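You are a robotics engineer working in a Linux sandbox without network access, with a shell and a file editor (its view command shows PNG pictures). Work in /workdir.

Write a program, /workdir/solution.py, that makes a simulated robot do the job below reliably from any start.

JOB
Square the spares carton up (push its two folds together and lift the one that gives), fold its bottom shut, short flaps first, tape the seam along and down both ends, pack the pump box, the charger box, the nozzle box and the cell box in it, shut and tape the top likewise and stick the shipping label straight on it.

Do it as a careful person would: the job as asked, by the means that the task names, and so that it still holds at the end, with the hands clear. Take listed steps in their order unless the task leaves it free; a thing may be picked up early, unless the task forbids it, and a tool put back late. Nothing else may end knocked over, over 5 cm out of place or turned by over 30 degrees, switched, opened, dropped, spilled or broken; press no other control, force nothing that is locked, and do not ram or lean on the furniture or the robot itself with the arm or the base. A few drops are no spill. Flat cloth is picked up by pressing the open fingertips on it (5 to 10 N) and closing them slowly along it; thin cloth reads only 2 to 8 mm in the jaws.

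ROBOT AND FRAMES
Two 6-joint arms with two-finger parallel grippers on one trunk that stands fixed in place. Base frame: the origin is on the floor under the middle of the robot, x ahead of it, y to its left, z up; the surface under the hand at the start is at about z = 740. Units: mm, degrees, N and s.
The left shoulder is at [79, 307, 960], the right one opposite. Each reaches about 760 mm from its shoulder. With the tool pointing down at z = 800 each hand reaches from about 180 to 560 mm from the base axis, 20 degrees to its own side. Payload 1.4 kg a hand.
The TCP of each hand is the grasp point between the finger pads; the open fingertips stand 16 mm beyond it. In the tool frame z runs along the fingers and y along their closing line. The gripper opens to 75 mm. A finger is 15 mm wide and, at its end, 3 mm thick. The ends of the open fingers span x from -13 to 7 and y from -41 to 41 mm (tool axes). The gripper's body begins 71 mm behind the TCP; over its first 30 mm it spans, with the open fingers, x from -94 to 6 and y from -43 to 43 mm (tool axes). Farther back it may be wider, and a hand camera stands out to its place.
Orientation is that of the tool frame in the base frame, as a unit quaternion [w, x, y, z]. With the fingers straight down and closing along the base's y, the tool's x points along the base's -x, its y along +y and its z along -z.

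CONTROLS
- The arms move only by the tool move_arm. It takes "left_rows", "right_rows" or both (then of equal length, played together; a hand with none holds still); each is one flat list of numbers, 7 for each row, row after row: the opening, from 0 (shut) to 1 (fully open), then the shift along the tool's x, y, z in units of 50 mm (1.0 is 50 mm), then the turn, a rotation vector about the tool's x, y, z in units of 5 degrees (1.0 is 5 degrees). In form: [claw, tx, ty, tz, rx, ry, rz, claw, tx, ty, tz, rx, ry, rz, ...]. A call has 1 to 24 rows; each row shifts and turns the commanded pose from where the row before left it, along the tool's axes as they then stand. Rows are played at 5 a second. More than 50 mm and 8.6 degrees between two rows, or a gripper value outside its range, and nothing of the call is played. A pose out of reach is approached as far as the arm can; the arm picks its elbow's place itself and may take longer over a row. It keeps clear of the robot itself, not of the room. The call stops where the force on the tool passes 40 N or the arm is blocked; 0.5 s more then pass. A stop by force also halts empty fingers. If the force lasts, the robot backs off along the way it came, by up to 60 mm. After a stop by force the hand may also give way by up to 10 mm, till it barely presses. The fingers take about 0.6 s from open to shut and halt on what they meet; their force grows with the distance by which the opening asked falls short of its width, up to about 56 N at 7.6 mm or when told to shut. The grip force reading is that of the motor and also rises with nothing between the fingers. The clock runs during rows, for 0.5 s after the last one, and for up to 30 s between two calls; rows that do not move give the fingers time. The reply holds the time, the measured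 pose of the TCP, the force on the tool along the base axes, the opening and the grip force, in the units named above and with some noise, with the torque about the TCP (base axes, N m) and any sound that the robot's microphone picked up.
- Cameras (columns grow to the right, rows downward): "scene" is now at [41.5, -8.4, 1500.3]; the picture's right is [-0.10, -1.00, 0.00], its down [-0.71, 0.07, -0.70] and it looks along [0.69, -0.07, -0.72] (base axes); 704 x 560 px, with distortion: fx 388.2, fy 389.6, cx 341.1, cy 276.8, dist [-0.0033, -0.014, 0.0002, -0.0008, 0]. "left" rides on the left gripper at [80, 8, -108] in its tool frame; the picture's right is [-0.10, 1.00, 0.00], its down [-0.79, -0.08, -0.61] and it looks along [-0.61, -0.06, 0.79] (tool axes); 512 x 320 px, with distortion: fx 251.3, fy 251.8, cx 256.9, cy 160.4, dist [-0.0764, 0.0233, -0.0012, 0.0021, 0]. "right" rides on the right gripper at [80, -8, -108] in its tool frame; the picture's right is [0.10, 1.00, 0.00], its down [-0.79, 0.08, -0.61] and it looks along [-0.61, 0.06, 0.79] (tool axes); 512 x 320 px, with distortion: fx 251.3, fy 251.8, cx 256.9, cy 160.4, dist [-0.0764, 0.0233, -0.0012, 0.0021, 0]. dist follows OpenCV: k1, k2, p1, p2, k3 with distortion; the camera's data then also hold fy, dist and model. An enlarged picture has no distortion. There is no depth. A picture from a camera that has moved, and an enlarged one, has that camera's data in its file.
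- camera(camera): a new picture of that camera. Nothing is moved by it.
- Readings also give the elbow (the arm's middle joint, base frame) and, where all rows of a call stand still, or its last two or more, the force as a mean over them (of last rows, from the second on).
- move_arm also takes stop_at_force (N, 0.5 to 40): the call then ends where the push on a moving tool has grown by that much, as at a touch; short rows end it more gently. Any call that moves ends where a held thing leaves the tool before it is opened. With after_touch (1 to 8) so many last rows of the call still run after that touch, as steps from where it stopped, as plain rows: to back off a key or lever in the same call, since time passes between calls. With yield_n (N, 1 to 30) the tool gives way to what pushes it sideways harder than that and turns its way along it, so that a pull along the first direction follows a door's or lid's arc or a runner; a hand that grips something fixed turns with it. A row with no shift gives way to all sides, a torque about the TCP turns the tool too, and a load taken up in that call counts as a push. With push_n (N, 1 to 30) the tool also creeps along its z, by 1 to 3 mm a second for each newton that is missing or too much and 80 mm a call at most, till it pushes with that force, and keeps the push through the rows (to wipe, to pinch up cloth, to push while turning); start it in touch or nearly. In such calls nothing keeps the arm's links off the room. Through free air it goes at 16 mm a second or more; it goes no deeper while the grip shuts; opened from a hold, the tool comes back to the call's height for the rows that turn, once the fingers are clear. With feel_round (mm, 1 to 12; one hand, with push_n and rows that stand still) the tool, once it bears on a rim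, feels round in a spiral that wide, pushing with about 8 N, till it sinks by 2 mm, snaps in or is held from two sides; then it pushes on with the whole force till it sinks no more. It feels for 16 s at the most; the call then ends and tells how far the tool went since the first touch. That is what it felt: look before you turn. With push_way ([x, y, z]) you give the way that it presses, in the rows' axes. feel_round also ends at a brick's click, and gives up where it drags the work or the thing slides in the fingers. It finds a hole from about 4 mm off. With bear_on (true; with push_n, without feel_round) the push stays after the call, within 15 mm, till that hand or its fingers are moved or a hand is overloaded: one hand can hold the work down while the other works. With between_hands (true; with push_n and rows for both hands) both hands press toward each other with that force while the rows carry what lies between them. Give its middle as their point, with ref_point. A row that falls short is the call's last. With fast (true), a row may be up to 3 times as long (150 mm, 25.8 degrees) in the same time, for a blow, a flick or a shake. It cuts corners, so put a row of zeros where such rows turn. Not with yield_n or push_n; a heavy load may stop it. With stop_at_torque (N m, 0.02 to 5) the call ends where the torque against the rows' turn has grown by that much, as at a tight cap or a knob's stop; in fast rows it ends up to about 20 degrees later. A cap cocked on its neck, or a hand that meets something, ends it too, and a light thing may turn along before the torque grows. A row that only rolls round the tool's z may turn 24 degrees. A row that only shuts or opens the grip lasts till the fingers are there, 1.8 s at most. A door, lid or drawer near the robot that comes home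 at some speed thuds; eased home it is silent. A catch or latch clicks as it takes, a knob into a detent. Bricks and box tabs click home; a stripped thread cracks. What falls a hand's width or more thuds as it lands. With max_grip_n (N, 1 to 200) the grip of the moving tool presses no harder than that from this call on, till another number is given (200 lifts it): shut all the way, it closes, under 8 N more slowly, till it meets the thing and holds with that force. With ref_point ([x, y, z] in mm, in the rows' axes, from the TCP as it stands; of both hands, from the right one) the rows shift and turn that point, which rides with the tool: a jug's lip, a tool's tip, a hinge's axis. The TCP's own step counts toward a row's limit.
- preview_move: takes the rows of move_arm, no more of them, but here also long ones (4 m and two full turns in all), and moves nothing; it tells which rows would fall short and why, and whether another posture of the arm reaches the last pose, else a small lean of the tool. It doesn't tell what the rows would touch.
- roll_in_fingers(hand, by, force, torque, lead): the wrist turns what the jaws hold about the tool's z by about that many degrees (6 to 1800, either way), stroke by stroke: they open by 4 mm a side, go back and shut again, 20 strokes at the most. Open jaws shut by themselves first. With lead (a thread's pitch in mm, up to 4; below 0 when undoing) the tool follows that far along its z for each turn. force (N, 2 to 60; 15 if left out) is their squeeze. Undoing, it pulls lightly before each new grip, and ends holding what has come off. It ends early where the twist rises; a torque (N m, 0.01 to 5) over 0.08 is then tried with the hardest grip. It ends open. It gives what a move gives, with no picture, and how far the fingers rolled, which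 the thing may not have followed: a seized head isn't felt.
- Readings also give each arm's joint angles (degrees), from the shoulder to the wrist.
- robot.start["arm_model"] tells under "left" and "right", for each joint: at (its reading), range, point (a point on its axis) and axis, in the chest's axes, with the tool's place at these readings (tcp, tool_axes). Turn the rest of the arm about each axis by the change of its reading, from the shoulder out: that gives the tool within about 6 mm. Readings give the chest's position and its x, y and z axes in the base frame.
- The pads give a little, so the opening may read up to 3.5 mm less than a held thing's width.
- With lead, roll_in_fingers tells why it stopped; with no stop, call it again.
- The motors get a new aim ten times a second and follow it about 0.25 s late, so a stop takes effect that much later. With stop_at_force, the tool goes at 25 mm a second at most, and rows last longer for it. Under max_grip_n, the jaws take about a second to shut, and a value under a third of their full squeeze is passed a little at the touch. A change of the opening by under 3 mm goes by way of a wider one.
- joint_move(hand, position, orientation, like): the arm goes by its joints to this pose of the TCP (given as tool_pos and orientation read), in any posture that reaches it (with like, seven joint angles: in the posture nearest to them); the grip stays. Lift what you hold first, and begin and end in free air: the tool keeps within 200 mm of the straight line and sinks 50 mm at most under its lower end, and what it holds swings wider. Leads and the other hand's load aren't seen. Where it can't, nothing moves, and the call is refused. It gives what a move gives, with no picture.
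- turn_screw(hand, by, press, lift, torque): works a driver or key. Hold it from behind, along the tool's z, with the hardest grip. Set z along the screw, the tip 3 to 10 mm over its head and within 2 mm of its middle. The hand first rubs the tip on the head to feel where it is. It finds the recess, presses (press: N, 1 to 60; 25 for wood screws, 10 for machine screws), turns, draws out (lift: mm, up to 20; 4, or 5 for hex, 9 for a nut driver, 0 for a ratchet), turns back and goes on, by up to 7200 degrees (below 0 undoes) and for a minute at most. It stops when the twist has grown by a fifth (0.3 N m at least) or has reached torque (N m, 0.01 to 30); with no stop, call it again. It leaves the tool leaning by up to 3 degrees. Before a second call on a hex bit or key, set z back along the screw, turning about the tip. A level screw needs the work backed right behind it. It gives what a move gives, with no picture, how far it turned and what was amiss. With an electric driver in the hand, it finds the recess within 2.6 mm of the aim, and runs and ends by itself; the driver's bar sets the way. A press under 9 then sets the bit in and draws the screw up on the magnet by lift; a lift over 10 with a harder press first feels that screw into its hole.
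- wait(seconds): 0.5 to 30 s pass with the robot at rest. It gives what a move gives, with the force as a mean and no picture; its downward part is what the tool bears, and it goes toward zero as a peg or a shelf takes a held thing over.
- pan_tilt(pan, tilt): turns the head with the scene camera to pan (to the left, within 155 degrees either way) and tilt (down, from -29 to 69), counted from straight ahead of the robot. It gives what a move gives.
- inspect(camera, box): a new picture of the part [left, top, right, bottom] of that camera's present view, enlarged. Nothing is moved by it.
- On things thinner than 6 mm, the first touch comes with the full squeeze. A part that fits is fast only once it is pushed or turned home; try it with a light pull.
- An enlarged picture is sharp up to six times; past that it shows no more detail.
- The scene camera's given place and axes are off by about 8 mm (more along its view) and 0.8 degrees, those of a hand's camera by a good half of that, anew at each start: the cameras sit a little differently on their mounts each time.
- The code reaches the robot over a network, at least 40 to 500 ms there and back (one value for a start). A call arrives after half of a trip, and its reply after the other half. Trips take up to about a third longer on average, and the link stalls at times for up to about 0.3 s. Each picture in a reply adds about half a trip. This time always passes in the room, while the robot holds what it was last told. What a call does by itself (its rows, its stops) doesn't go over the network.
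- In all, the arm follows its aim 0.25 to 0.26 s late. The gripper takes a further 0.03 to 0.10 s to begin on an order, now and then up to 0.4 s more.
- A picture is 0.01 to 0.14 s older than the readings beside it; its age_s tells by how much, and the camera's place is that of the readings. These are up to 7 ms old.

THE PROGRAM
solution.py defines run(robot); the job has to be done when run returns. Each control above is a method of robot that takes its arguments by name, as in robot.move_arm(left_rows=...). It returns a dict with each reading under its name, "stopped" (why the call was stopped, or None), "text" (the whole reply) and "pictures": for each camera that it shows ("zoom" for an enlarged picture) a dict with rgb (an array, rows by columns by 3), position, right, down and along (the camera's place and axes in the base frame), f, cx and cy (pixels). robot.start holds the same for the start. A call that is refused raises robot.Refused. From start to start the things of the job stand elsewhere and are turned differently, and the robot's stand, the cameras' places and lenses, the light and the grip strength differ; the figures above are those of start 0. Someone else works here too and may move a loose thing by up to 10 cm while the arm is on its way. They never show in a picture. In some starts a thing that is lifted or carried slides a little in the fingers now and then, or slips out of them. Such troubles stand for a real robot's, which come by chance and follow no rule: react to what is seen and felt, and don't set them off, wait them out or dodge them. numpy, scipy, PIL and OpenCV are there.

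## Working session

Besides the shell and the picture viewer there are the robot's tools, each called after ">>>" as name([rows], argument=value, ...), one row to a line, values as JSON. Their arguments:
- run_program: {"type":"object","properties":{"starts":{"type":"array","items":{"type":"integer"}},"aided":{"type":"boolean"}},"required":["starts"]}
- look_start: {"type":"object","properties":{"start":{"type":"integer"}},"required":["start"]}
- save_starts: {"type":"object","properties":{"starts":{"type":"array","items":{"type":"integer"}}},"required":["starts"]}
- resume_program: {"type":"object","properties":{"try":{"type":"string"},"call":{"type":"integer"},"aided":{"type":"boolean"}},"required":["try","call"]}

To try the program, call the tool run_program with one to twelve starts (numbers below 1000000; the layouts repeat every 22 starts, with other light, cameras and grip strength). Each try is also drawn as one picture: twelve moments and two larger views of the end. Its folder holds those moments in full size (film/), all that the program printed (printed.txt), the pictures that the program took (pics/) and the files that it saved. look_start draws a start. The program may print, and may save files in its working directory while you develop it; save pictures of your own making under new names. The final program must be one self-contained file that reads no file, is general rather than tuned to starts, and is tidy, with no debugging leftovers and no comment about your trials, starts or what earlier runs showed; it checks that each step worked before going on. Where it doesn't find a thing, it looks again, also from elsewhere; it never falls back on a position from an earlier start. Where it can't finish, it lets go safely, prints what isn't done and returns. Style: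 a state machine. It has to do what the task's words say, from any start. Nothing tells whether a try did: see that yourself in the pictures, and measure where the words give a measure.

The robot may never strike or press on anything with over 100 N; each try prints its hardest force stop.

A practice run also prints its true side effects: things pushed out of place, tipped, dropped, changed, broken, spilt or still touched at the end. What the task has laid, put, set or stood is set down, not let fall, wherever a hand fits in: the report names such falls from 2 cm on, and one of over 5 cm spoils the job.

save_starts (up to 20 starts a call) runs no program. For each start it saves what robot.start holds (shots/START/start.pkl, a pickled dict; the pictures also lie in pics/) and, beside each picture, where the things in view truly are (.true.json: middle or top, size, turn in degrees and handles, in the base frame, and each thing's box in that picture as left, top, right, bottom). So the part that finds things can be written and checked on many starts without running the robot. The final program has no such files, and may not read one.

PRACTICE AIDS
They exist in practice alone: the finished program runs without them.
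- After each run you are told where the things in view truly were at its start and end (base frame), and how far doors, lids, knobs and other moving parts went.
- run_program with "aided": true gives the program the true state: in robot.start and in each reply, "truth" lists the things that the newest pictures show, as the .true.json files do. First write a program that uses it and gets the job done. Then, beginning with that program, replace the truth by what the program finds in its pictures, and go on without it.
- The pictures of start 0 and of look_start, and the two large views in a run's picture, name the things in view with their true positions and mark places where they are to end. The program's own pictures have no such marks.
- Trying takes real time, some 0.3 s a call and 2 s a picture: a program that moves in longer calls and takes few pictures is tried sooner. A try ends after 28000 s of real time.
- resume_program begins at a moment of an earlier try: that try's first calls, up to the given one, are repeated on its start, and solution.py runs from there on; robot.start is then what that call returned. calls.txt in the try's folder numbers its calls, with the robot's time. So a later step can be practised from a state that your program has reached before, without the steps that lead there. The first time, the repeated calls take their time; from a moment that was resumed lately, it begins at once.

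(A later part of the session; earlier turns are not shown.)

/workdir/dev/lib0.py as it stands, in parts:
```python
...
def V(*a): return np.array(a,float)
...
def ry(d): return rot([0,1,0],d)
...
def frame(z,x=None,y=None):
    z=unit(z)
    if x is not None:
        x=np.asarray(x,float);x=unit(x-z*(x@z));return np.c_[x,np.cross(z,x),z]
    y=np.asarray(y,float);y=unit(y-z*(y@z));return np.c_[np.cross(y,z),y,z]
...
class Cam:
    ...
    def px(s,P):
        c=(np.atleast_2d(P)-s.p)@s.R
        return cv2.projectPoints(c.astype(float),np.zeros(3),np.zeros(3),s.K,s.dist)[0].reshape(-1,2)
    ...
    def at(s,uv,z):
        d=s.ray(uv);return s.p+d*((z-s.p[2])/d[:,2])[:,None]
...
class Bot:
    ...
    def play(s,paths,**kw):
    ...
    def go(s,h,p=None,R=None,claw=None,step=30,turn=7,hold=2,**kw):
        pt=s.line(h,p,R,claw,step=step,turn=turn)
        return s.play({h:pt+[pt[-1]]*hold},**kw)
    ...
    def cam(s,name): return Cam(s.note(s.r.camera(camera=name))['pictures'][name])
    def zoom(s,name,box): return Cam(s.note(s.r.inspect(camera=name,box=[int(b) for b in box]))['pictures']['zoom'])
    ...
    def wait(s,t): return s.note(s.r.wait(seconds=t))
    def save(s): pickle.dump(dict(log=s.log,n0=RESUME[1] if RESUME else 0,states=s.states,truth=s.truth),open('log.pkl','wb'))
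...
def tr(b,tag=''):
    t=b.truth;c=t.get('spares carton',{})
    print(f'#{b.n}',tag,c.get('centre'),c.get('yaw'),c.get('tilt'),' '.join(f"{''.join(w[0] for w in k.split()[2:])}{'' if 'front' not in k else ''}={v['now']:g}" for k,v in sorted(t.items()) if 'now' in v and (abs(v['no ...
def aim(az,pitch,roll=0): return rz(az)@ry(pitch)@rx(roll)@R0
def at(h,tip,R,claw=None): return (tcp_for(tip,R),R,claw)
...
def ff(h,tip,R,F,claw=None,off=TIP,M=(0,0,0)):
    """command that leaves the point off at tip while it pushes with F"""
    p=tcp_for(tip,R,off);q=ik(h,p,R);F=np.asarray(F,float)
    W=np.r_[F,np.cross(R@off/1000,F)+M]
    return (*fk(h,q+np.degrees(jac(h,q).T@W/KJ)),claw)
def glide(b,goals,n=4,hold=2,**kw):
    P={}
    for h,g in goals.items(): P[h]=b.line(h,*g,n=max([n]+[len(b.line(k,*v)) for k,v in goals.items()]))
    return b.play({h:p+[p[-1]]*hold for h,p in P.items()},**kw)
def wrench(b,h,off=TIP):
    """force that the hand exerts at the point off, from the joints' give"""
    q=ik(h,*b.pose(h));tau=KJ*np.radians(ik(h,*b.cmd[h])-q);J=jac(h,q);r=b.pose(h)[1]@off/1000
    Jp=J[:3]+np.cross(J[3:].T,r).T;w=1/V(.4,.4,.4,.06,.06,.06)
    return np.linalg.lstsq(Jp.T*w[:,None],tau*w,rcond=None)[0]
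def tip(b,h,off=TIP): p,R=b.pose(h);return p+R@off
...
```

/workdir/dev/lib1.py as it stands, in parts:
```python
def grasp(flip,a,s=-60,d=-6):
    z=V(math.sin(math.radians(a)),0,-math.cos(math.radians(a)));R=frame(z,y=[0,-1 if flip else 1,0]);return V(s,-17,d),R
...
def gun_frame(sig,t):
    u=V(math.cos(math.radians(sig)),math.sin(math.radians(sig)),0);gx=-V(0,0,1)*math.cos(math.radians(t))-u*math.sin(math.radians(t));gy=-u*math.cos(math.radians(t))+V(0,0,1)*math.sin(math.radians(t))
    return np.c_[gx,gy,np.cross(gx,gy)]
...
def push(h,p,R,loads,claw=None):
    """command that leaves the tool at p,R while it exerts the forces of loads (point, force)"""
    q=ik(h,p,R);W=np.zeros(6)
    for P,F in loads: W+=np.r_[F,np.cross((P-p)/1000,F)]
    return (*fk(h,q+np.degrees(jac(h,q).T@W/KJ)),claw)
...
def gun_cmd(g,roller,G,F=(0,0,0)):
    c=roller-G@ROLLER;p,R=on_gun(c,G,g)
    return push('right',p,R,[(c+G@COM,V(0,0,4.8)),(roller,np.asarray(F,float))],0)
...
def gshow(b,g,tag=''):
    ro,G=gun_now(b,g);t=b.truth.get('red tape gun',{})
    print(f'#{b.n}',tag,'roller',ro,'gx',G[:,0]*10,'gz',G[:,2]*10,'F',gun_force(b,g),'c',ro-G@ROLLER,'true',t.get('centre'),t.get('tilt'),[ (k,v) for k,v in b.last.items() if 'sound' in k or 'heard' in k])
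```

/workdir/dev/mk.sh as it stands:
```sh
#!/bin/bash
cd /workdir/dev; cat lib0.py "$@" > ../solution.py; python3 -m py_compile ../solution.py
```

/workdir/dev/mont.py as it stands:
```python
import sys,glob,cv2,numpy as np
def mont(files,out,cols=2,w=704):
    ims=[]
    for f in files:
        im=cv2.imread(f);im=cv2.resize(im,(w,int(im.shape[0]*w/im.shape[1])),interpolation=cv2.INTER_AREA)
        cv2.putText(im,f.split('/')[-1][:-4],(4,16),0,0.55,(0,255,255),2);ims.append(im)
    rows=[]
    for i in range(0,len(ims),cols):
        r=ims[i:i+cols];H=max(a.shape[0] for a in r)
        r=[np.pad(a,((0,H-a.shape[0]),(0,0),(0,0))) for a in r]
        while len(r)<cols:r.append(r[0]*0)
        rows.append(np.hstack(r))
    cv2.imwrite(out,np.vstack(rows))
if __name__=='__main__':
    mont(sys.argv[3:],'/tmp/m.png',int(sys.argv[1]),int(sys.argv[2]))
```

>>> resume_program(try="017_start18", call=34, aided=true)

```text
start 18: the program ran to its end; ended at 107 s after 29 calls; force stops 1, the hardest at 40 N; side effects: sp gun is still touched; picture: runs/018_start18/film.png
truly, at the start (base frame, mm): spares carton middle [425.0, -50.0, 742.0], turned -90.0 degrees; pump box middle [311.0, 191.0, 757.0], turned 59.0 degrees; spares carton inside top [380.0, -50.0, 828.0], turned -90.0 degrees; charger box middle [534.0, 256.0, 757.0], turned 55.0 degrees; nozzle box middle [419.0, 256.0, 754.0], turned 120.0 degrees; cell box middle [472.0, 149.0, 751.0], turned -112.0 degrees; shipping label middle [665.0, 160.0, 815.0], turned -90.0 degrees; spares carton front bottom flap middle [331.0, -50.0, 742.0], turned to 0.0 degrees (shut 90.0, open 0.0); spares carton left bottom flap middle [335.0, -15.0, 749.0], turned to 0.0 degrees (shut 90.0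, open 0.0); spares carton back bottom flap middle [331.0, -220.0, 752.0], turned to 0.0 degrees (shut 90.0, open 0.0); spares carton left wall middle [425.0, -15.0, 749.0], turned to 2.0 degrees (shut 90.0, open 0.0); spares carton back wall middle [425.0, -220.0, 752.0], turned to 178.0 degrees (shut 90.0, open 0.0); spares carton front top flap middle [519.0, -50.0, 742.0], turned to 0.0 degrees (shut 90.0, open 0.0); spares carton left top flap middle [515.0, -15.0, 749.0], turned to 0.0 degrees (shut 90.0, open 0.0); spares carton back top flap middle [519.0, -220.0, 752.0], turned to 0.0 degrees (shut 90.0, open 0.0); folded teal t-shirt middle [307.0, 496.0, 769.0], turned -89.0 degrees
truly, at the end (base frame, mm): spares carton middle [428.0, -42.0, 742.0], turned -91.0 degrees; pump box middle [311.0, 191.0, 757.0], turned 59.0 degrees; spares carton inside top [384.0, -40.0, 828.0], turned -91.0 degrees; charger box middle [534.0, 256.0, 757.0], turned 55.0 degrees; shipping label middle [665.0, 160.0, 815.0], turned -90.0 degrees; red tape gun middle [344.0, -417.0, 966.0], turned -177.0 degrees; spares carton back bottom flap middle [330.0, -209.0, 751.0], turned to 0.2 degrees (shut 90.0, open 0.0); spares carton front bottom flap middle [335.0, -39.0, 742.0], turned to -0.0 degrees (shut 90.0, open 0.0); spares carton back wall middle [424.0, -211.0, 752.0], turned to 178.0 degrees (shut 90.0, open 0.0); spares carton left bottom flap middle [339.0, -4.0, 749.0], turned to 0.0 degrees (shut 90.0, open 0.0); spares carton left wall middle [429.0, -6.0, 749.0], turned to 2.0 degrees (shut 90.0, open 0.0); spares carton back top flap middle [518.0, -214.0, 752.0], turned to 0.0 degrees (shut 90.0, open 0.0); spares carton front top flap middle [522.0, -44.0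, 742.0], turned to -0.0 degrees (shut 90.0, open 0.0); spares carton left top flap middle [519.0, -9.0, 749.0], turned to 0.0 degrees (shut 90.0, open 0.0); carton leaflet middle [689.0, -135.0, 873.0], turned -90.0 degrees
truly, parts that move: spares carton front bottom flap turns from 90 (shut) to 0 (open) degrees: 0 at the start, 0 to 0 on the way, -0 at the end; spares carton left bottom flap turns from 90 (shut) to 0 (open) degrees: 0 at the start, 0 to 0 on the way, 0 at the end; spares carton back bottom flap turns from 90 (shut) to 0 (open) degrees: 0 at the start, 0 to 0.3 on the way, 0.2 at the end; spares carton left wall turns from 90 (shut) to 0 (open) degrees: 2 at the start, 2 to 2 on the way, 2 at the end; spares carton back wall turns from 90 (shut) to 0 (open) degrees: 178 at the start, 178 to 178 on the way, 178 at the end; spares carton front top flap turns from 90 (shut) to 0 (open) degrees: 0 at the start, 0 to 0 on the way, -0 at the end; spares carton left top flap turns from 90 (shut) to 0 (open) degrees: 0 at the start, 0 to 0 on the way, 0 at the end; spares carton back top flap turns from 90 (shut) to 0 (open) degrees: 0 at the start, 0 to 0 on the way, 0 at the end
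ar as the arm can: row 4 (row 4: the arm would meet the other arm; short by 7.0 mm and 0.0 degrees)']
#50  roller [ 393.3 -283.1  733.7] gx [-1.  -7.1 -7. ] gz [-9.9  0.7  0.8] F [ 0.4 -1.2 -5.2] c [ 408.5 -218.6  867.8] true [398.0, -225.0, 882.0] 77 []
  !! ['right hand out of reach, approached as far as the arm can: row 1 (row 1: the arm would meet the other arm; short by 22.0 mm and 4.0 degrees)']
#51  roller [ 393.3 -283.1  733.7] gx [-1.  -7.1 -7. ] gz [-9.9  0.7  0.8] F [ 0.4 -1.2 -5.2] c [ 408.5 -218.6  867.8] true [398.0, -225.0, 882.0] 77 []
  !! ['right hand out of reach, approached as far as the arm can: row 1 (row 1: the arm would meet the other arm; short by 15.0 mm and 4.0 degrees)']
#53  roller [ 393.3 -283.4  733.9] gx [-1.  -7.1 -7. ] gz [-9.9  0.7  0.8] F [ 0.4 -1.2 -5.2] c [ 408.4 -218.5  867.8] true [398.0, -225.0, 882.0] 77 []
  !! ['right hand out of reach, approached as far as the arm can: row 1 (row 1: the arm would meet the other arm; short by 10.0 mm and 3.0 degrees)']
#54  roller [ 393.3 -283.4  733.9] gx [-1.  -7.1 -7. ] gz [-9.9  0.7  0.8] F [ 0.4 -1.2 -5.2] c [ 408.4 -218.5  867.8] true [398.0, -225.0, 882.0] 77 []
  !! ['right hand out of reach, approached as far as the arm can: row 1 (row 1: the arm would meet the other arm; short by 19.0 mm and 2.0 degrees)']
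#55  roller [ 393.1 -283.1  734. ] gx [-1.1 -7.1 -7. ] gz [-9.9  0.7  0.8] F [ 0.3 -1.2 -5.2] c [ 408.4 -218.5  868.1] true [398.0, -225.0, 882.0] 77 []
#57  roller [ 424.6 -400.7  738. ] gx [ 0.3  1.7 -9.8] gz [-9.9 -1.1 -0.5] F [-92.7 -38.5  75.5] c [ 426.8 -473.9  868.5] true [403.0, -474.0, 874.0] 67 []
  !! stopped stopped in row 7 (right hand): the force on the tool passed its limit at 40 N (the readings are from after the stop); the commanded pose is now the measured one
#58  roller [ 368.4 -320.7  679.4] gx [-1.5  4.  -9.1] gz [-9.9 -1.2  1.1] F [-0.2  1.4 -4.7] c [ 392.6 -422.1  786.7] true [360.0, -432.0, 815.0] 41 []
['head pan, tilt: [-25.0, 45.1]', 'stops so far: 1, the hardest at 40 N', 'stopped in row 7 (right hand): the force on the tool passed its limit at 40 N (the readings are from after the stop); the commanded pose is now the measured one']
#60  roller [ 302.5 -365.4  692.5] gx [-2.3  0.6 -9.7] gz [-9.7  0.2  2.3] F [-7.6 -0.3 11.7] c [ 333.2 -423.8  826.8] true [301.0, -421.0, 859.0] 29 []
#61  roller [ 389.1 -378.4  802.3] gx [  0.3  -0.6 -10. ] gz [-10.   -0.1  -0.3] F [-6.2  1.1  6.3] c [ 385.  -420.1  945.9] true [344.0, -417.0, 966.0] 44 []
```

```bash
cd /workdir; python3 dev/mont.py 3 640 $(ls runs/018_start18/pics/*.png | tail -n 6)
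```

```text
(no output)
```

View /tmp/m.png

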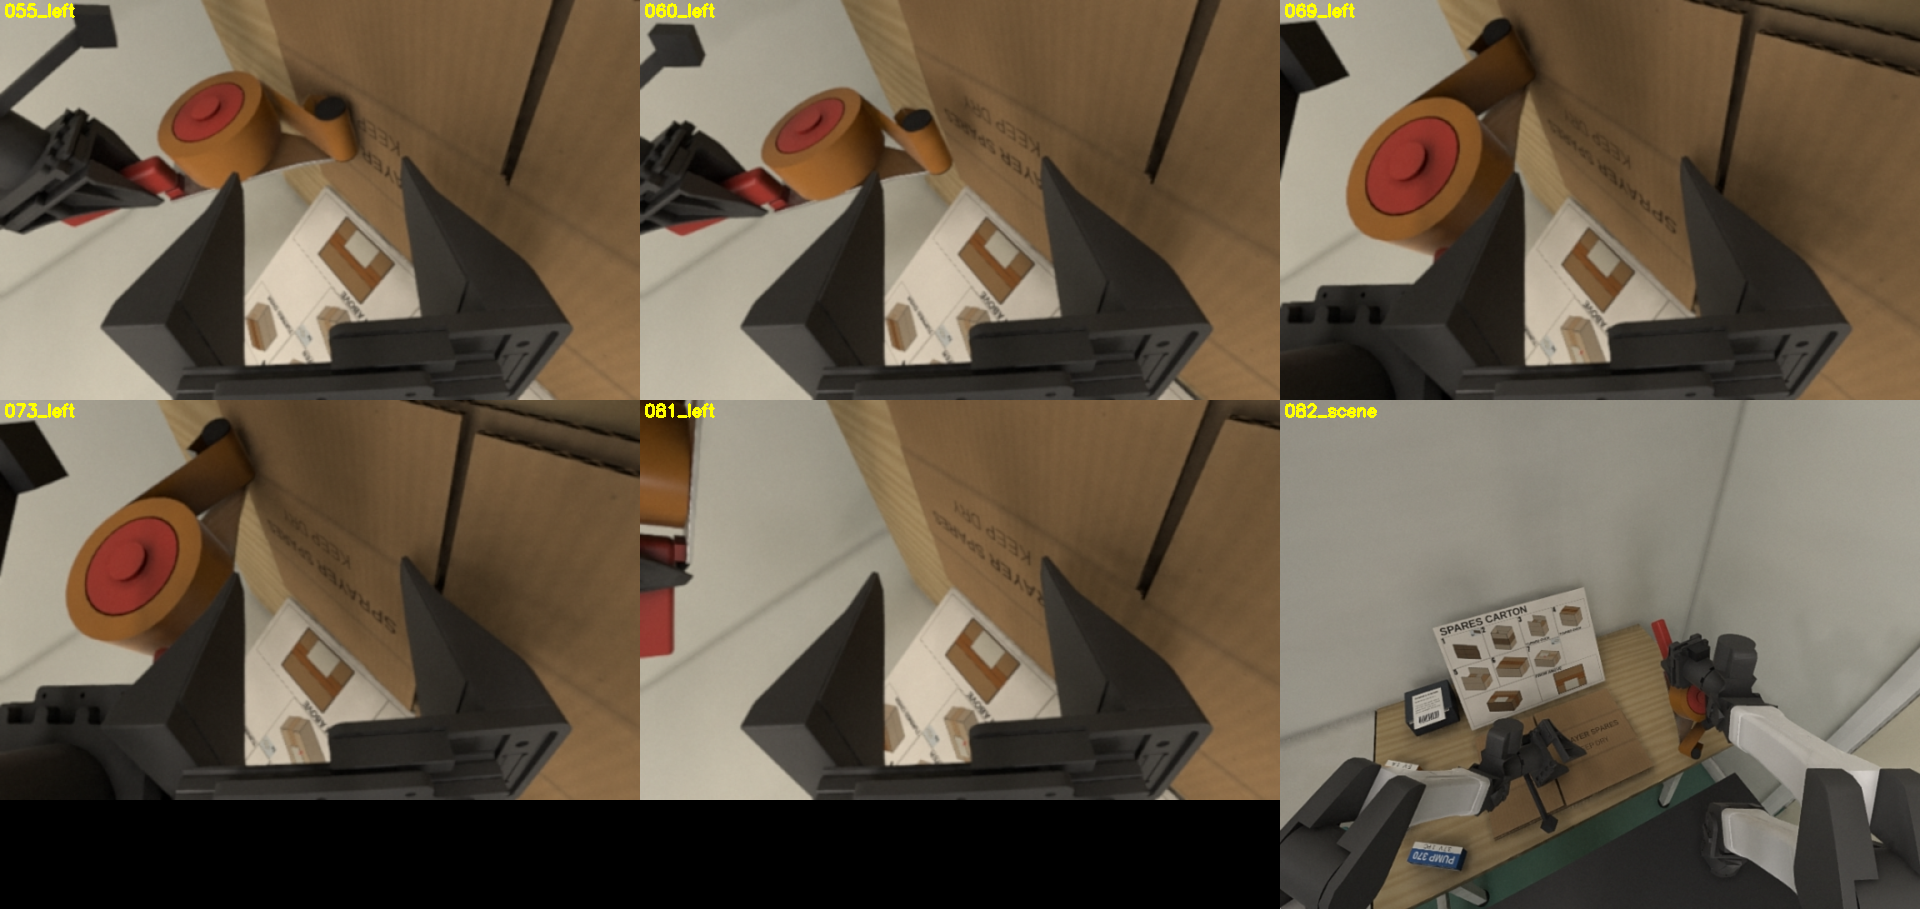

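```bash
cd /workdir; cut -c1-220 runs/018_start18/printed.txt | head -24
cat > dev/e3.py <<'EOF'
RESUME=('017_start18',34)
def run(robot):
    b=Bot(robot);g=grasp(1,15,-55)
    def to(x,y,z,G,F=(0,0,0),n=4):
        r=glide(b,{'right':gun_cmd(g,V(x,y,z),G,F)},n=n,hold=3);gshow(b,g)
    c=b.cam('left')
    for t,f,x,lean in ((0,12,425,3),(0,12,425,7)):
        G=ry(-lean)@gun_frame(90,t)
        to(x,-300,800,G);to(x,-300,763,G,(0,0,-f));b.wait(2);c=b.cam('left')
        u=c.px(V(x,-300,763))[0];b.zoom('left',[u[0]-64,max(0,u[1]-40),u[0]+64,max(0,u[1]-40)+80])
        for y in (-280,-250,-220): to(x,y,763,G,(0,0,-f))
        b.cam('left')
        to(x,-220,800,G);b.cam('left')
    b.save()
EOF
dev/mk.sh lib1.py e3.py
```

```text
#35  roller [ 426.7 -301.   802.2] gx [ 0.1  4.2 -9.1] gz [-10.    0.   -0.1] F [ 0.2  0.3 -0.4] c [ 425.6 -405.1  909.6] true [424.0, -403.0, 902.0] 89 []
#36  roller [ 423.4 -317.5  752.6] gx [-0.   3.6 -9.3] gz [-10.    0.1   0. ] F [  2.6   2.  -20.2] c [ 423.3 -415.2  865.9] true [417.0, -406.0, 866.0] 83 []
#38  roller [ 428.1 -307.   752.7] gx [ 0.1  3.5 -9.4] gz [-10.    0.3  -0. ] F [  2.4   2.2 -20.2] c [ 424.9 -403.1  867.3] true [418.0, -394.0, 868.0] 83 []
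#39  roller [ 430.7 -281.7  753.2] gx [ 0.2  3.4 -9.4] gz [-10.    0.4  -0.1] F [  2.9   2.8 -20.9] c [ 426.2 -376.4  868.9] true [420.0, -369.0, 871.0] 83 []
#40  roller [ 432.5 -250.5  753.9] gx [ 0.3  3.4 -9.4] gz [-10.    0.4  -0.1] F [  1.3   2.2 -20. ] c [ 426.9 -345.5  869.2] true [421.0, -339.0, 872.0] 84 []
#42  roller [ 422.3 -260.9  753.3] gx [-0.1  3.9 -9.2] gz [-10.    0.2   0.2] F [ -0.8   0.1 -17.5] c [ 422.3 -361.6  863.9] true [416.0, -352.0, 866.0] 82 []
#43  roller [ 411.3 -274.7  752.1] gx [-0.4  4.4 -9. ] gz [-10.    0.    0.4] F [ -1.3  -0.8 -17.3] c [ 415.9 -381.1  857.1] true [409.0, -370.0, 858.0] 80 []
#44  roller [ 431.2 -251.6  806.4] gx [ 0.2  4.2 -9.1] gz [-10.   -0.1  -0.3] F [ 0.9  0.9 -2. ] c [ 429.1 -356.   913.6] true [422.0, -356.0, 908.0] 86 []
#46  roller [ 425.8 -298.3  801.9] gx [ 0.  -7.  -7.1] gz [-10.    0.   -0.1] F [ 1.1 -0.9 -0.8] c [ 424.9 -235.3  937.6] true [418.0, -237.0, 938.0] 86 []
#47  roller [ 416.4 -280.6  738.1] gx [-0.2 -6.5 -7.6] gz [-10.   -0.2   0.4] F [  1.4  -1.1 -20.4] c [ 420.4 -226.6  877.6] true [410.0, -231.0, 891.0] 79 []
#49  roller [ 406.8 -281.1  735.8] gx [-0.5 -6.8 -7.3] gz [-10.    0.1   0.6] F [ -1.6   1.6 -16.9] c [ 415.8 -221.3  872.7] true [406.0, -228.0, 887.0] 78 []
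  !! ['right hand out of reach, approached as far as the arm can: row 4 (row 4: the arm would meet the other arm; short by 7.0 mm and 0.0 degrees)']
#50  roller [ 393.3 -283.1  733.7] gx [-1.  -7.1 -7. ] gz [-9.9  0.7  0.8] F [ 0.4 -1.2 -5.2] c [ 408.5 -218.6  867.8] true [398.0, -225.0, 882.0] 77 []
  !! ['right hand out of reach, approached as far as the arm can: row 1 (row 1: the arm would meet the other arm; short by 22.0 mm and 4.0 degrees)']
#51  roller [ 393.3 -283.1  733.7] gx [-1.  -7.1 -7. ] gz [-9.9  0.7  0.8] F [ 0.4 -1.2 -5.2] c [ 408.5 -218.6  867.8] true [398.0, -225.0, 882.0] 77 []
  !! ['right hand out of reach, approached as far as the arm can: row 1 (row 1: the arm would meet the other arm; short by 15.0 mm and 4.0 degrees)']
#53  roller [ 393.3 -283.4  733.9] gx [-1.  -7.1 -7. ] gz [-9.9  0.7  0.8] F [ 0.4 -1.2 -5.2] c [ 408.4 -218.5  867.8] true [398.0, -225.0, 882.0] 77 []
  !! ['right hand out of reach, approached as far as the arm can: row 1 (row 1: the arm would meet the other arm; short by 10.0 mm and 3.0 degrees)']
#54  roller [ 393.3 -283.4  733.9] gx [-1.  -7.1 -7. ] gz [-9.9  0.7  0.8] F [ 0.4 -1.2 -5.2] c [ 408.4 -218.5  867.8] true [398.0, -225.0, 882.0] 77 []
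  !! ['right hand out of reach, approached as far as the arm can: row 1 (row 1: the arm would meet the other arm; short by 19.0 mm and 2.0 degrees)']
#55  roller [ 393.1 -283.1  734. ] gx [-1.1 -7.1 -7. ] gz [-9.9  0.7  0.8] F [ 0.3 -1.2 -5.2] c [ 408.4 -218.5  868.1] true [398.0, -225.0, 882.0] 77 []
#57  roller [ 424.6 -400.7  738. ] gx [ 0.3  1.7 -9.8] gz [-9.9 -1.1 -0.5] F [-92.7 -38.5  75.5] c [ 426.8 -473.9  868.5] true [403.0, -474.0, 874.0] 67 []
  !! stopped stopped in row 7 (right hand): the force on the tool passed its limit at 40 N (the readings are from after the stop); the commanded pose is now the measured one
#58  roller [ 368.4 -320.7  679.4] gx [-1.5  4.  -9.1] gz [-9.9 -1.2  1.1] F [-0.2  1.4 -4.7] c [ 392.6 -422.1  786.7] true [360.0, -432.0, 815.0] 41 []
```

>>> resume_program(try="017_start18", call=34, aided=true)

```text
start 18: the program ran to its end; ended at 91 s after 23 calls; force stops 0; side effects: sp gun is still touched; picture: runs/019_start18/film.png
truly, at the start (base frame, mm): spares carton middle [425.0, -50.0, 742.0], turned -90.0 degrees; pump box middle [311.0, 191.0, 757.0], turned 59.0 degrees; spares carton inside top [380.0, -50.0, 828.0], turned -90.0 degrees; charger box middle [534.0, 256.0, 757.0], turned 55.0 degrees; nozzle box middle [419.0, 256.0, 754.0], turned 120.0 degrees; cell box middle [472.0, 149.0, 751.0], turned -112.0 degrees; shipping label middle [665.0, 160.0, 815.0], turned -90.0 degrees; spares carton front bottom flap middle [331.0, -50.0, 742.0], turned to 0.0 degrees (shut 90.0, open 0.0); spares carton left bottom flap middle [335.0, -15.0, 749.0], turned to 0.0 degrees (shut 90.0, open 0.0); spares carton back bottom flap middle [331.0, -220.0, 752.0], turned to 0.0 degrees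 (shut 90.0, open 0.0); spares carton left wall middle [425.0, -15.0, 749.0], turned to 2.0 degrees (shut 90.0, open 0.0); spares carton back wall middle [425.0, -220.0, 752.0], turned to 178.0 degrees (shut 90.0, open 0.0); spares carton front top flap middle [519.0, -50.0, 742.0], turned to 0.0 degrees (shut 90.0, open 0.0); spares carton left top flap middle [515.0, -15.0, 749.0], turned to 0.0 degrees (shut 90.0, open 0.0); spares carton back top flap middle [519.0, -220.0, 752.0], turned to 0.0 degrees (shut 90.0, open 0.0); folded teal t-shirt middle [307.0, 496.0, 769.0], turned -89.0 degrees
truly, at the end (base frame, mm): spares carton middle [425.0, -50.0, 742.0], turned -90.0 degrees; pump box middle [311.0, 191.0, 757.0], turned 59.0 degrees; spares carton inside top [380.0, -50.0, 828.0], turned -90.0 degrees; charger box middle [534.0, 256.0, 757.0], turned 55.0 degrees; shipping label middle [665.0, 160.0, 815.0], turned -90.0 degrees; red tape gun middle [405.0, -272.0, 938.0], turned -11.0 degrees; spares carton back bottom flap middle [331.0, -220.0, 752.0], turned to 0.0 degrees (shut 90.0, open 0.0); spares carton front bottom flap middle [331.0, -50.0, 742.0], turned to 0.0 degrees (shut 90.0, open 0.0); spares carton back wall middle [425.0, -220.0, 752.0], turned to 178.0 degrees (shut 90.0, open 0.0); spares carton left bottom flap middle [335.0, -15.0, 749.0], turned to 0.0 degrees (shut 90.0, open 0.0); spares carton left wall middle [425.0, -15.0, 749.0], turned to 2.0 degrees (shut 90.0, open 0.0); spares carton back top flap middle [519.0, -220.0, 752.0], turned to 0.0 degrees (shut 90.0, open 0.0); spares carton left top flap middle [515.0, -15.0, 749.0], turned to 0.0 degrees (shut 90.0, open 0.0); carton leaflet middle [689.0, -135.0,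 873.0], turned -90.0 degrees
truly, parts that move: spares carton front bottom flap turns from 90 (shut) to 0 (open) degrees: 0 at the start, 0 to 0 on the way, 0 at the end; spares carton left bottom flap turns from 90 (shut) to 0 (open) degrees: 0 at the start, 0 to 0 on the way, 0 at the end; spares carton back bottom flap turns from 90 (shut) to 0 (open) degrees: 0 at the start, 0 to 0 on the way, 0 at the end; spares carton left wall turns from 90 (shut) to 0 (open) degrees: 2 at the start, 2 to 2 on the way, 2 at the end; spares carton back wall turns from 90 (shut) to 0 (open) degrees: 178 at the start, 178 to 178 on the way, 178 at the end; spares carton front top flap turns from 90 (shut) to 0 (open) degrees: 0 at the start, 0 to 0 on the way, 0 at the end; spares carton left top flap turns from 90 (shut) to 0 (open) degrees: 0 at the start, 0 to 0 on the way, 0 at the end; spares carton back top flap turns from 90 (shut) to 0 (open) degrees: 0 at the start, 0 to 0 on the way, 0 at the end
#36  roller [ 430.5 -301.1  806.3] gx [  0.7  -0.  -10. ] gz [-10.    0.   -0.7] F [ 1.3  0.3 -1.9] c [ 420.6 -350.7  947.1] true [417.0, -351.0, 938.0] 92 []
#37  roller [ 423.6 -303.8  764.9] gx [  0.5  -0.1 -10. ] gz [-10.    0.   -0.5] F [  6.7   1.1 -19.4] c [ 416.6 -351.9  906.4] true [413.0, -351.0, 903.0] 90 []
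#41  roller [ 427.2 -297.5  765.2] gx [  0.6  -0.4 -10. ] gz [-10.    0.2  -0.6] F [  3.4   1.4 -15.8] c [ 417.6 -341.3  907.9] true [414.0, -342.0, 904.0] 91 []
#42  roller [ 428.7 -272.8  765.8] gx [  0.6  -0.6 -10. ] gz [-10.    0.2  -0.7] F [  2.8   1.7 -15.6] c [ 418.4 -313.9  909.3] true [414.0, -316.0, 906.0] 91 []
#43  roller [ 428.7 -243.1  766.4] gx [  0.6  -0.6 -10. ] gz [-10.    0.2  -0.7] F [  4.3   1.9 -17.5] c [ 418.4 -284.   909.9] true [415.0, -288.0, 908.0] 91 []
#45  roller [ 434.7 -216.5  810.3] gx [  0.9   0.1 -10. ] gz [-10.   -0.   -0.9] F [ 0.1 -0.1 -1.3] c [ 422.6 -268.3  950.2] true [417.0, -270.0, 943.0] 92 []
#47  roller [ 430.1 -299.1  807.8] gx [ 1.4  0.  -9.9] gz [-9.9  0.  -1.4] F [ 3.4  0.4 -3.7] c [ 410.4 -349.4  947.3] true [405.0, -350.0, 938.0] 94 []
#48  roller [ 427.6 -303.6  766.7] gx [ 1.3 -0.1 -9.9] gz [-9.9 -0.  -1.3] F [  4.6   0.8 -16.6] c [ 409.1 -351.8  907.1] true [405.0, -351.0, 903.0] 94 []
#52  roller [ 429.  -294.8  766.9] gx [ 1.3 -0.4 -9.9] gz [-9.9  0.2 -1.3] F [  4.8   1.3 -16.8] c [ 409.3 -339.6  908.3] true [405.0, -340.0, 905.0] 94 []
#53  roller [ 429.4 -270.6  767.2] gx [ 1.3 -0.5 -9.9] gz [-9.9  0.2 -1.4] F [  6.1   1.7 -18.4] c [ 409.  -313.   909.2] true [405.0, -315.0, 907.0] 95 []
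#54  roller [ 430.3 -240.2  767.7] gx [ 1.4 -0.5 -9.9] gz [-9.9  0.2 -1.4] F [  4.8   1.8 -17.4] c [ 409.4 -282.4  909.7] true [406.0, -286.0, 908.0] 95 []
#56  roller [ 431.  -218.   806.9] gx [ 1.4  0.1 -9.9] gz [-9.9 -0.  -1.4] F [ 0.4 -0.1 -1. ] c [ 411.  -269.2  946.1] true [405.0, -272.0, 938.0] 94 []
```

```bash
cd /workdir; python3 dev/mont.py 3 640 $(ls runs/019_start18/pics/*.png | tail -n 8 | grep -v xx)
```

```text
(no output)
```

View /tmp/m.png

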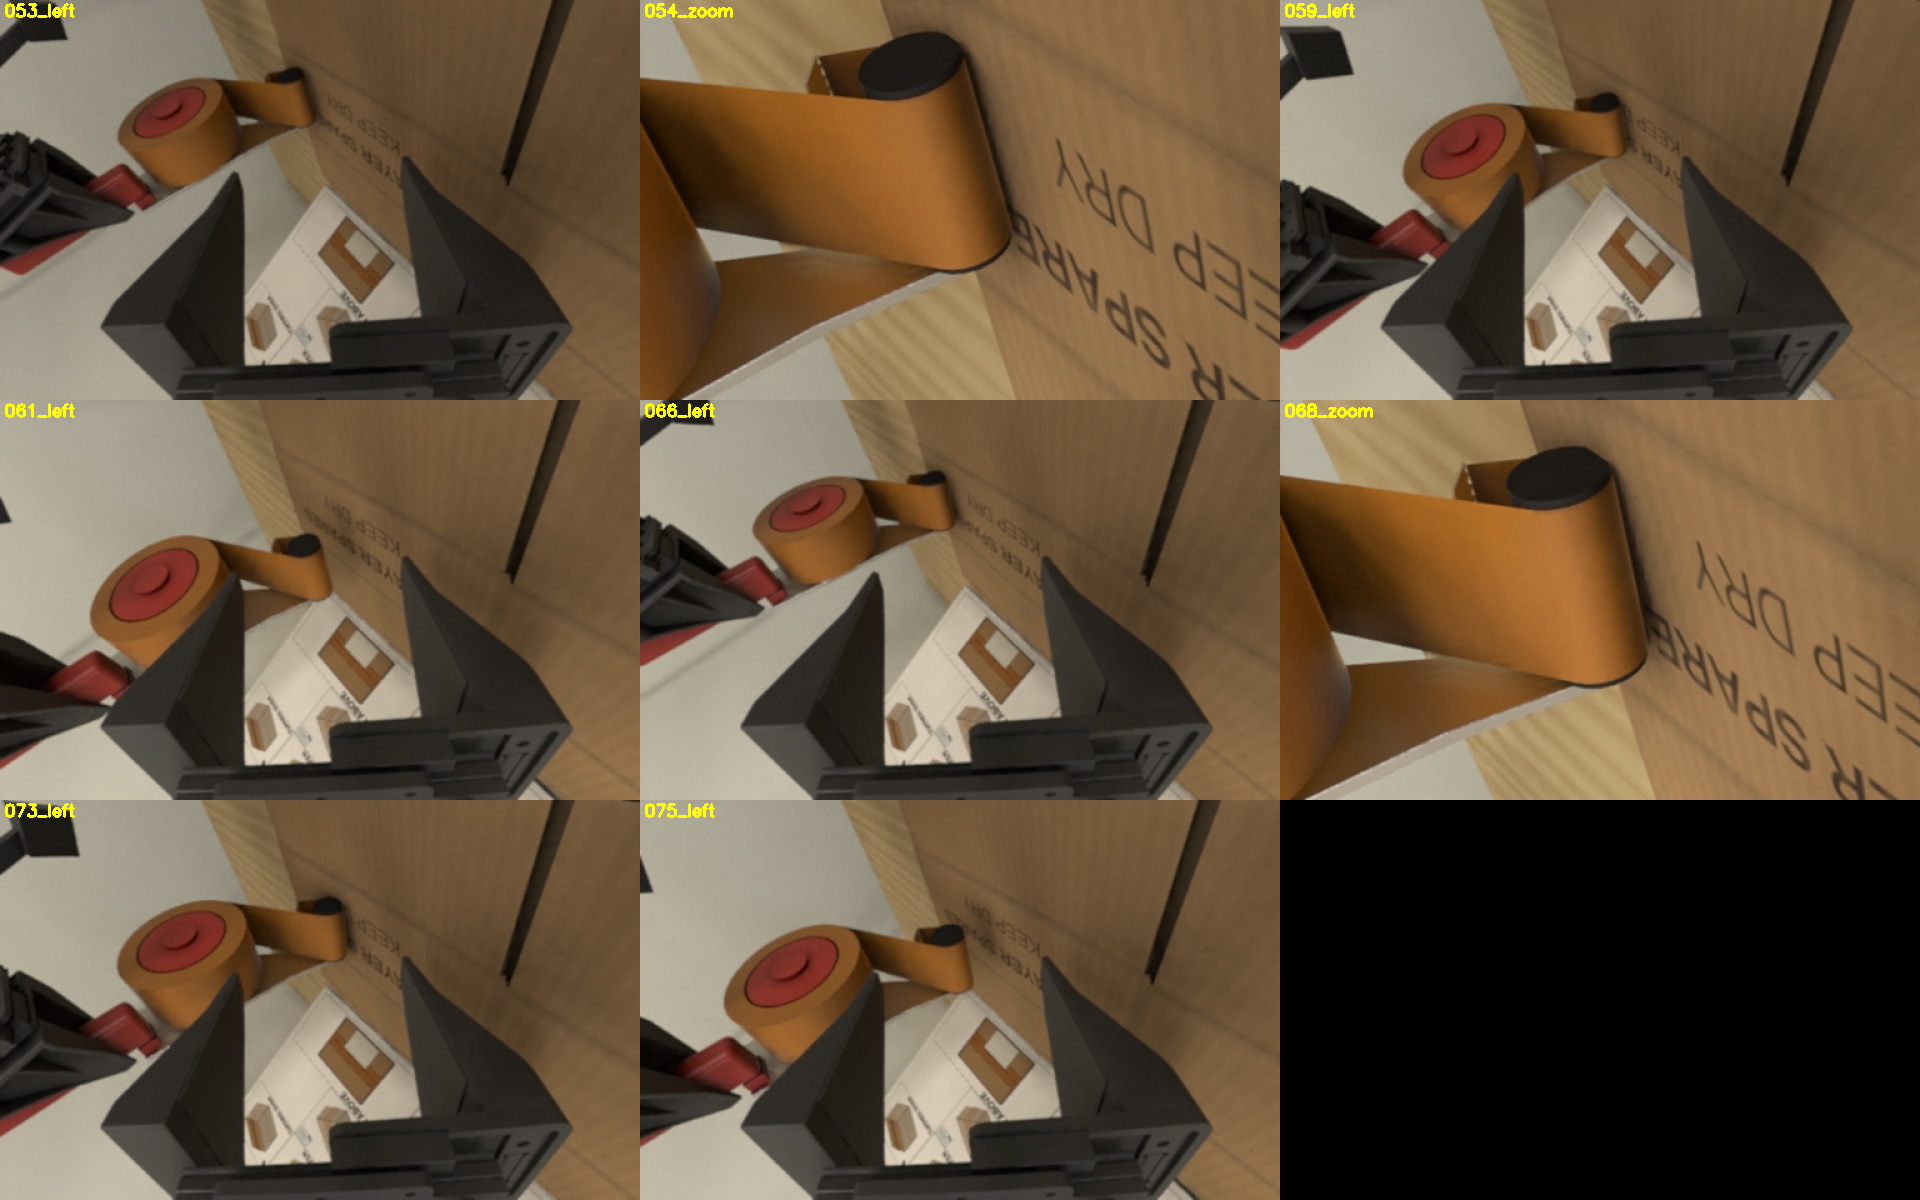

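```bash
cd /workdir
tail -12 runs/015_start18/printed.txt | cut -c1-200; tail -8 runs/015_start18/calls.txt; python3 dev/mont.py 2 800 runs/015_start18/pics/*scene.png  runs/013_start18/pics/034_scene.png
```

```text
#24 20 [398.0, -58.0, 742.0] -90.0 0 bw=151.6 fbf=1 ltf=1 lw=28.4 rw=28.4
#25  [398.0, -58.0, 742.0] -90.0 0 bw=151.6 fbf=1 ltf=1 lw=28.4 rw=28.4
#26 90 [400.0, -61.0, 744.0] -89.0 1 bw=90.4 fbf=1 lw=89.6 rw=89.6
#27  [400.0, -61.0, 744.0] -89.0 1 bw=90.3 fbf=1 lw=89.7 rw=89.7
#28 20 [397.0, -60.0, 742.0] -90.0 0 bw=145.5 fbf=1 lw=34.5 rw=34.5
#29  [397.0, -60.0, 742.0] -90.0 0 bw=145.5 fbf=1 lw=34.5 rw=34.5
#30 70 [398.0, -60.0, 743.0] -90.0 1 bw=110.5 fbf=1 lw=69.5 rw=69.5
#31  [397.0, -50.0, 746.0] -90.0 2 bw=115.4 fbf=1 lw=64.6 rw=64.6
[ 59.   34.4 131.1 -25.2  95.7 -43.1]
  !! ["left hand out of reach, approached as far as the arm can: row 6 (row 6: the arm would meet the robot's body; short by 14.0 mm and 0.0 degrees)"]
#34  [404.0, -42.0, 754.0] -86.0 6 bw=132.6 lbf=3.8 lw=47.4 rw=47.4
27 95.1 s wait
28 99.9 s move_arm
29 110.5 s wait
30 114.2 s move_arm
31 116.2 s move_arm
32 120.2 s move_arm
33 122.0 s move_arm
34 122.0 s camera
```

View /tmp/m.png

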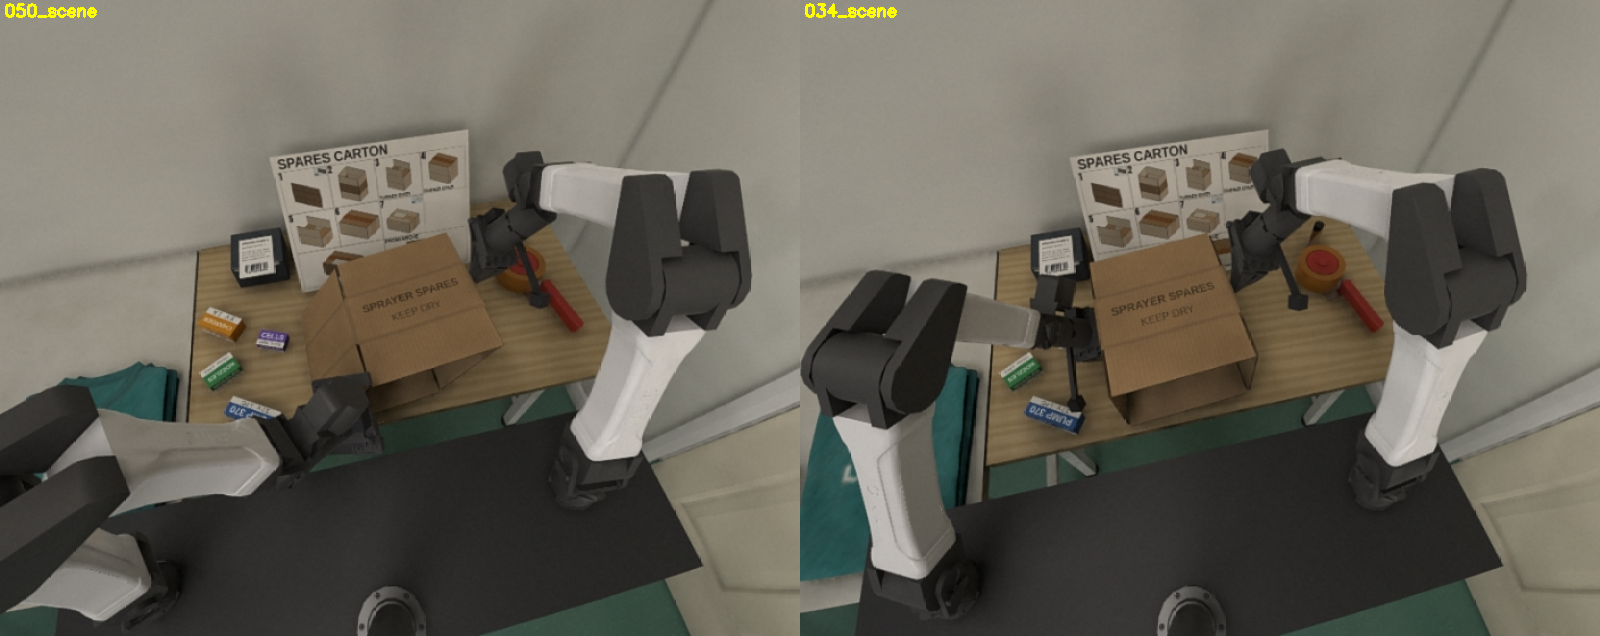

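```bash
cd /workdir/dev; cat > e4.py <<'EOF'
RESUME=('015_start18',29)
RL=frame([0.3,-0.45,-0.85],y=[0,1,0]);RR=frame([0.2,0.55,-0.85],y=[0,1,0])
def cs(t): return math.cos(math.radians(t)),math.sin(math.radians(t))
def run(robot):
    b=Bot(robot)
    X=415;yl=61;yr=-349
    def arc(t,r=158): return V(X,yr+170-r*math.cos(math.radians(t)),744+r*math.sin(math.radians(t)))
    def sweep(a,c): b.play({'right':[at('right',arc(t),RR,0) for t in list(np.linspace(a,c,int(abs(a-c)/4)+1))+[c]*3]});tr(b,c)
    sweep(20,66)
    R=aim(-30,62,0)
    def top(t,dz=0): c,s=cs(t);return V(398,yl-170*c-20,744+170*s+dz)
    b.go('left',*at('left',[X,yl+20,860],RL,0));b.go('left',*at('left',top(63,40),R,0));tr(b)
    def press(t,f): glide(b,{'left':ff('left',top(t),R,V(0,0,-f),0)},n=5,hold=3);print(tip(b,'left'),wrench(b,'left'),end='');tr(b,t)
    press(63,5);press(75,6);press(85,6)
    b.go('right',*at('right',[X,-330,960],RR,0))
    for t in (95,105,115,125,135): press(t,5)
    b.cam('scene')
    for t in (125,115,105,95): press(t,2)
    b.go('left',*at('left',top(95,50),R,0));b.wait(5);tr(b)
    b.cam('scene')
    b.save()
EOF
./mk.sh lib1.py e4.py
```

```text
(no output)
```

>>> resume_program(try="015_start18", call=29, aided=true)

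```text
start 18: the program ran to its end; ended at 153 s after 20 calls; force stops 0; side effects: none; picture: runs/020_start18/film.png
truly, at the start (base frame, mm): spares carton middle [425.0, -50.0, 742.0], turned -90.0 degrees; pump box middle [311.0, 191.0, 757.0], turned 59.0 degrees; spares carton inside top [380.0, -50.0, 828.0], turned -90.0 degrees; charger box middle [534.0, 256.0, 757.0], turned 55.0 degrees; nozzle box middle [419.0, 256.0, 754.0], turned 120.0 degrees; cell box middle [472.0, 149.0, 751.0], turned -112.0 degrees; shipping label middle [665.0, 160.0, 815.0], turned -90.0 degrees; spares carton front bottom flap middle [331.0, -50.0, 742.0], turned to 0.0 degrees (shut 90.0, open 0.0); spares carton left bottom flap middle [335.0, -15.0, 749.0], turned to 0.0 degrees (shut 90.0, open 0.0); spares carton back bottom flap middle [331.0, -220.0, 752.0], turned to 0.0 degrees (shut 90.0, open 0.0); spares carton left wall middle [425.0, -15.0, 749.0], turned to 2.0 degrees (shut 90.0, open 0.0); spares carton back wall middle [425.0, -220.0, 752.0], turned to 178.0 degrees (shut 90.0, open 0.0); spares carton front top flap middle [519.0, -50.0, 742.0], turned to 0.0 degrees (shut 90.0, open 0.0); spares carton left top flap middle [515.0, -15.0, 749.0], turned to 0.0 degrees (shut 90.0, open 0.0); spares carton back top flap middle [519.0, -220.0, 752.0], turned to 0.0 degrees (shut 90.0, open 0.0); folded teal t-shirt middle [307.0, 496.0, 769.0], turned -89.0 degrees
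truly, at the end (base frame, mm): spares carton middle [394.0, -7.0, 742.0], turned -89.0 degrees; pump box middle [311.0, 191.0, 757.0], turned 59.0 degrees; spares carton inside top [349.0, -8.0, 828.0], turned -89.0 degrees; charger box middle [534.0, 256.0, 757.0], turned 55.0 degrees; nozzle box middle [419.0, 256.0, 754.0], turned 120.0 degrees; cell box middle [472.0, 150.0, 751.0], turned -112.0 degrees; shipping label middle [665.0, 160.0, 815.0], turned -90.0 degrees; spares carton left wall middle [393.0, 43.0, 792.0], turned to 33.1 degrees (shut 90.0, open 0.0); spares carton left bottom flap middle [303.0, 41.0, 792.0], turned to 0.1 degrees (shut 90.0, open 0.0); spares carton left top flap middle [483.0, 45.0, 791.0], turned to 0.9 degrees (shut 90.0, open 0.0); spares carton right wall middle [398.0, -199.0, 789.0], turned to 33.1 degrees (shut 90.0, open 0.0); spares carton back wall middle [397.0, -149.0, 839.0], turned to 146.9 degrees (shut 90.0, open 0.0); spares carton right top flap middle [488.0, -197.0, 789.0], turned to 0.6 degrees (shut 90.0, open 0.0); spares carton back top flap middle [491.0, -147.0, 838.0], turned to 0.1 degrees (shut 90.0, open 0.0); spares carton right bottom flap middle [308.0, -201.0, 788.0], turned to -0.2 degrees (shut 90.0, open 0.0); spares carton back bottom flap middle [303.0, -151.0, 838.0], turned to 0.0 degrees (shut 90.0, open 0.0)
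truly, parts that move: spares carton front bottom flap turns from 90 (shut) to 0 (open) degrees: 0 at the start, 0 to 1.1 on the way, 0.9 at the end; spares carton left bottom flap turns from 90 (shut) to 0 (open) degrees: 0 at the start, 0 to 0.1 on the way, 0.1 at the end; spares carton back bottom flap turns from 90 (shut) to 0 (open) degrees: 0 at the start, 0 to 0 on the way, 0 at the end; spares carton left wall turns from 90 (shut) to 0 (open) degrees: 2 at the start, 2 to 89.7 on the way, 33.1 at the end; spares carton back wall turns from 90 (shut) to 0 (open) degrees: 178 at the start, 90.3 to 178 on the way, 146.9 at the end; spares carton front top flap turns from 90 (shut) to 0 (open) degrees: 0 at the start, 0 to 0.4 on the way, 0.4 at the end; spares carton left top flap turns from 90 (shut) to 0 (open) degrees: 0 at the start, 0 to 2.9 on the way, 0.9 at the end; spares carton back top flap turns from 90 (shut) to 0 (open) degrees: 0 at the start, 0 to 0.1 on the way, 0.1 at the end
#30 66 [398.0, -60.0, 744.0] -90.0 1 bw=114.4 lw=65.6 rw=65.6
#32  [398.0, -59.0, 744.0] -90.0 1 bw=114.7 fbf=1.1 lw=65.3 rw=65.3
[388.3 -27.9 881.8] [ 0.2  0.  -2.2]#33 63 [394.0, -14.0, 749.0] -89.0 4 bw=134.7 fbf=1 lw=45.3 rw=45.3
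[381.1  10.4 880.6] [-0.3  0.2  1.1]#34 75 [394.0, -7.0, 742.0] -89.0 0 bw=146.9 lw=33.1 rw=33.1
[379.9  39.1 887.1] [-0.2 -0.1  0.9]#35 85 [394.0, -7.0, 742.0] -89.0 0 bw=146.9 lw=33.1 rw=33.1
[382.7  65.9 892. ] [-0.1 -0.2  0.9]#37 95 [394.0, -7.0, 742.0] -89.0 0 bw=146.9 lw=33.1 rw=33.1
[381.6  94.8 887.5] [-0.5  0.   1.2]#38 105 [394.0, -7.0, 742.0] -89.0 0 bw=146.9 lw=33.1 rw=33.1
[381.  121.1 879.3] [-0.1 -0.1  0.6]#39 115 [394.0, -7.0, 742.0] -89.0 0 bw=146.9 lw=33.1 rw=33.1
[380.2 146.3 865.1] [-0.2  0.   0.8]#40 125 [394.0, -7.0, 742.0] -89.0 0 bw=146.9 lw=33.1 rw=33.1
[379.3 168.7 848. ] [ 0.  -0.2  0. ]#41 135 [394.0, -7.0, 742.0] -89.0 0 bw=146.9 lw=33.1 rw=33.1
[391.2 142.  875.7] [-0.1  0.1  0.4]#43 125 [394.0, -7.0, 742.0] -89.0 0 bw=146.9 lw=33.1 rw=33.1
[391.2 116.7 891.8] [ 0.1  0.  -0.5]#44 115 [394.0, -7.0, 742.0] -89.0 0 bw=146.9 lw=33.1 rw=33.1
[391.6  89.4 901.1] [-0.1  0.2 -0.1]#45 105 [394.0, -7.0, 742.0] -89.0 0 bw=146.9 lw=33.1 rw=33.1
[392.4  60.9 906.4] [-0.   0.  -0.4]#46 95 [394.0, -7.0, 742.0] -89.0 0 bw=146.9 lw=33.1 rw=33.1
#48  [394.0, -7.0, 742.0] -89.0 0 bw=146.9 lw=33.1 rw=33.1
```

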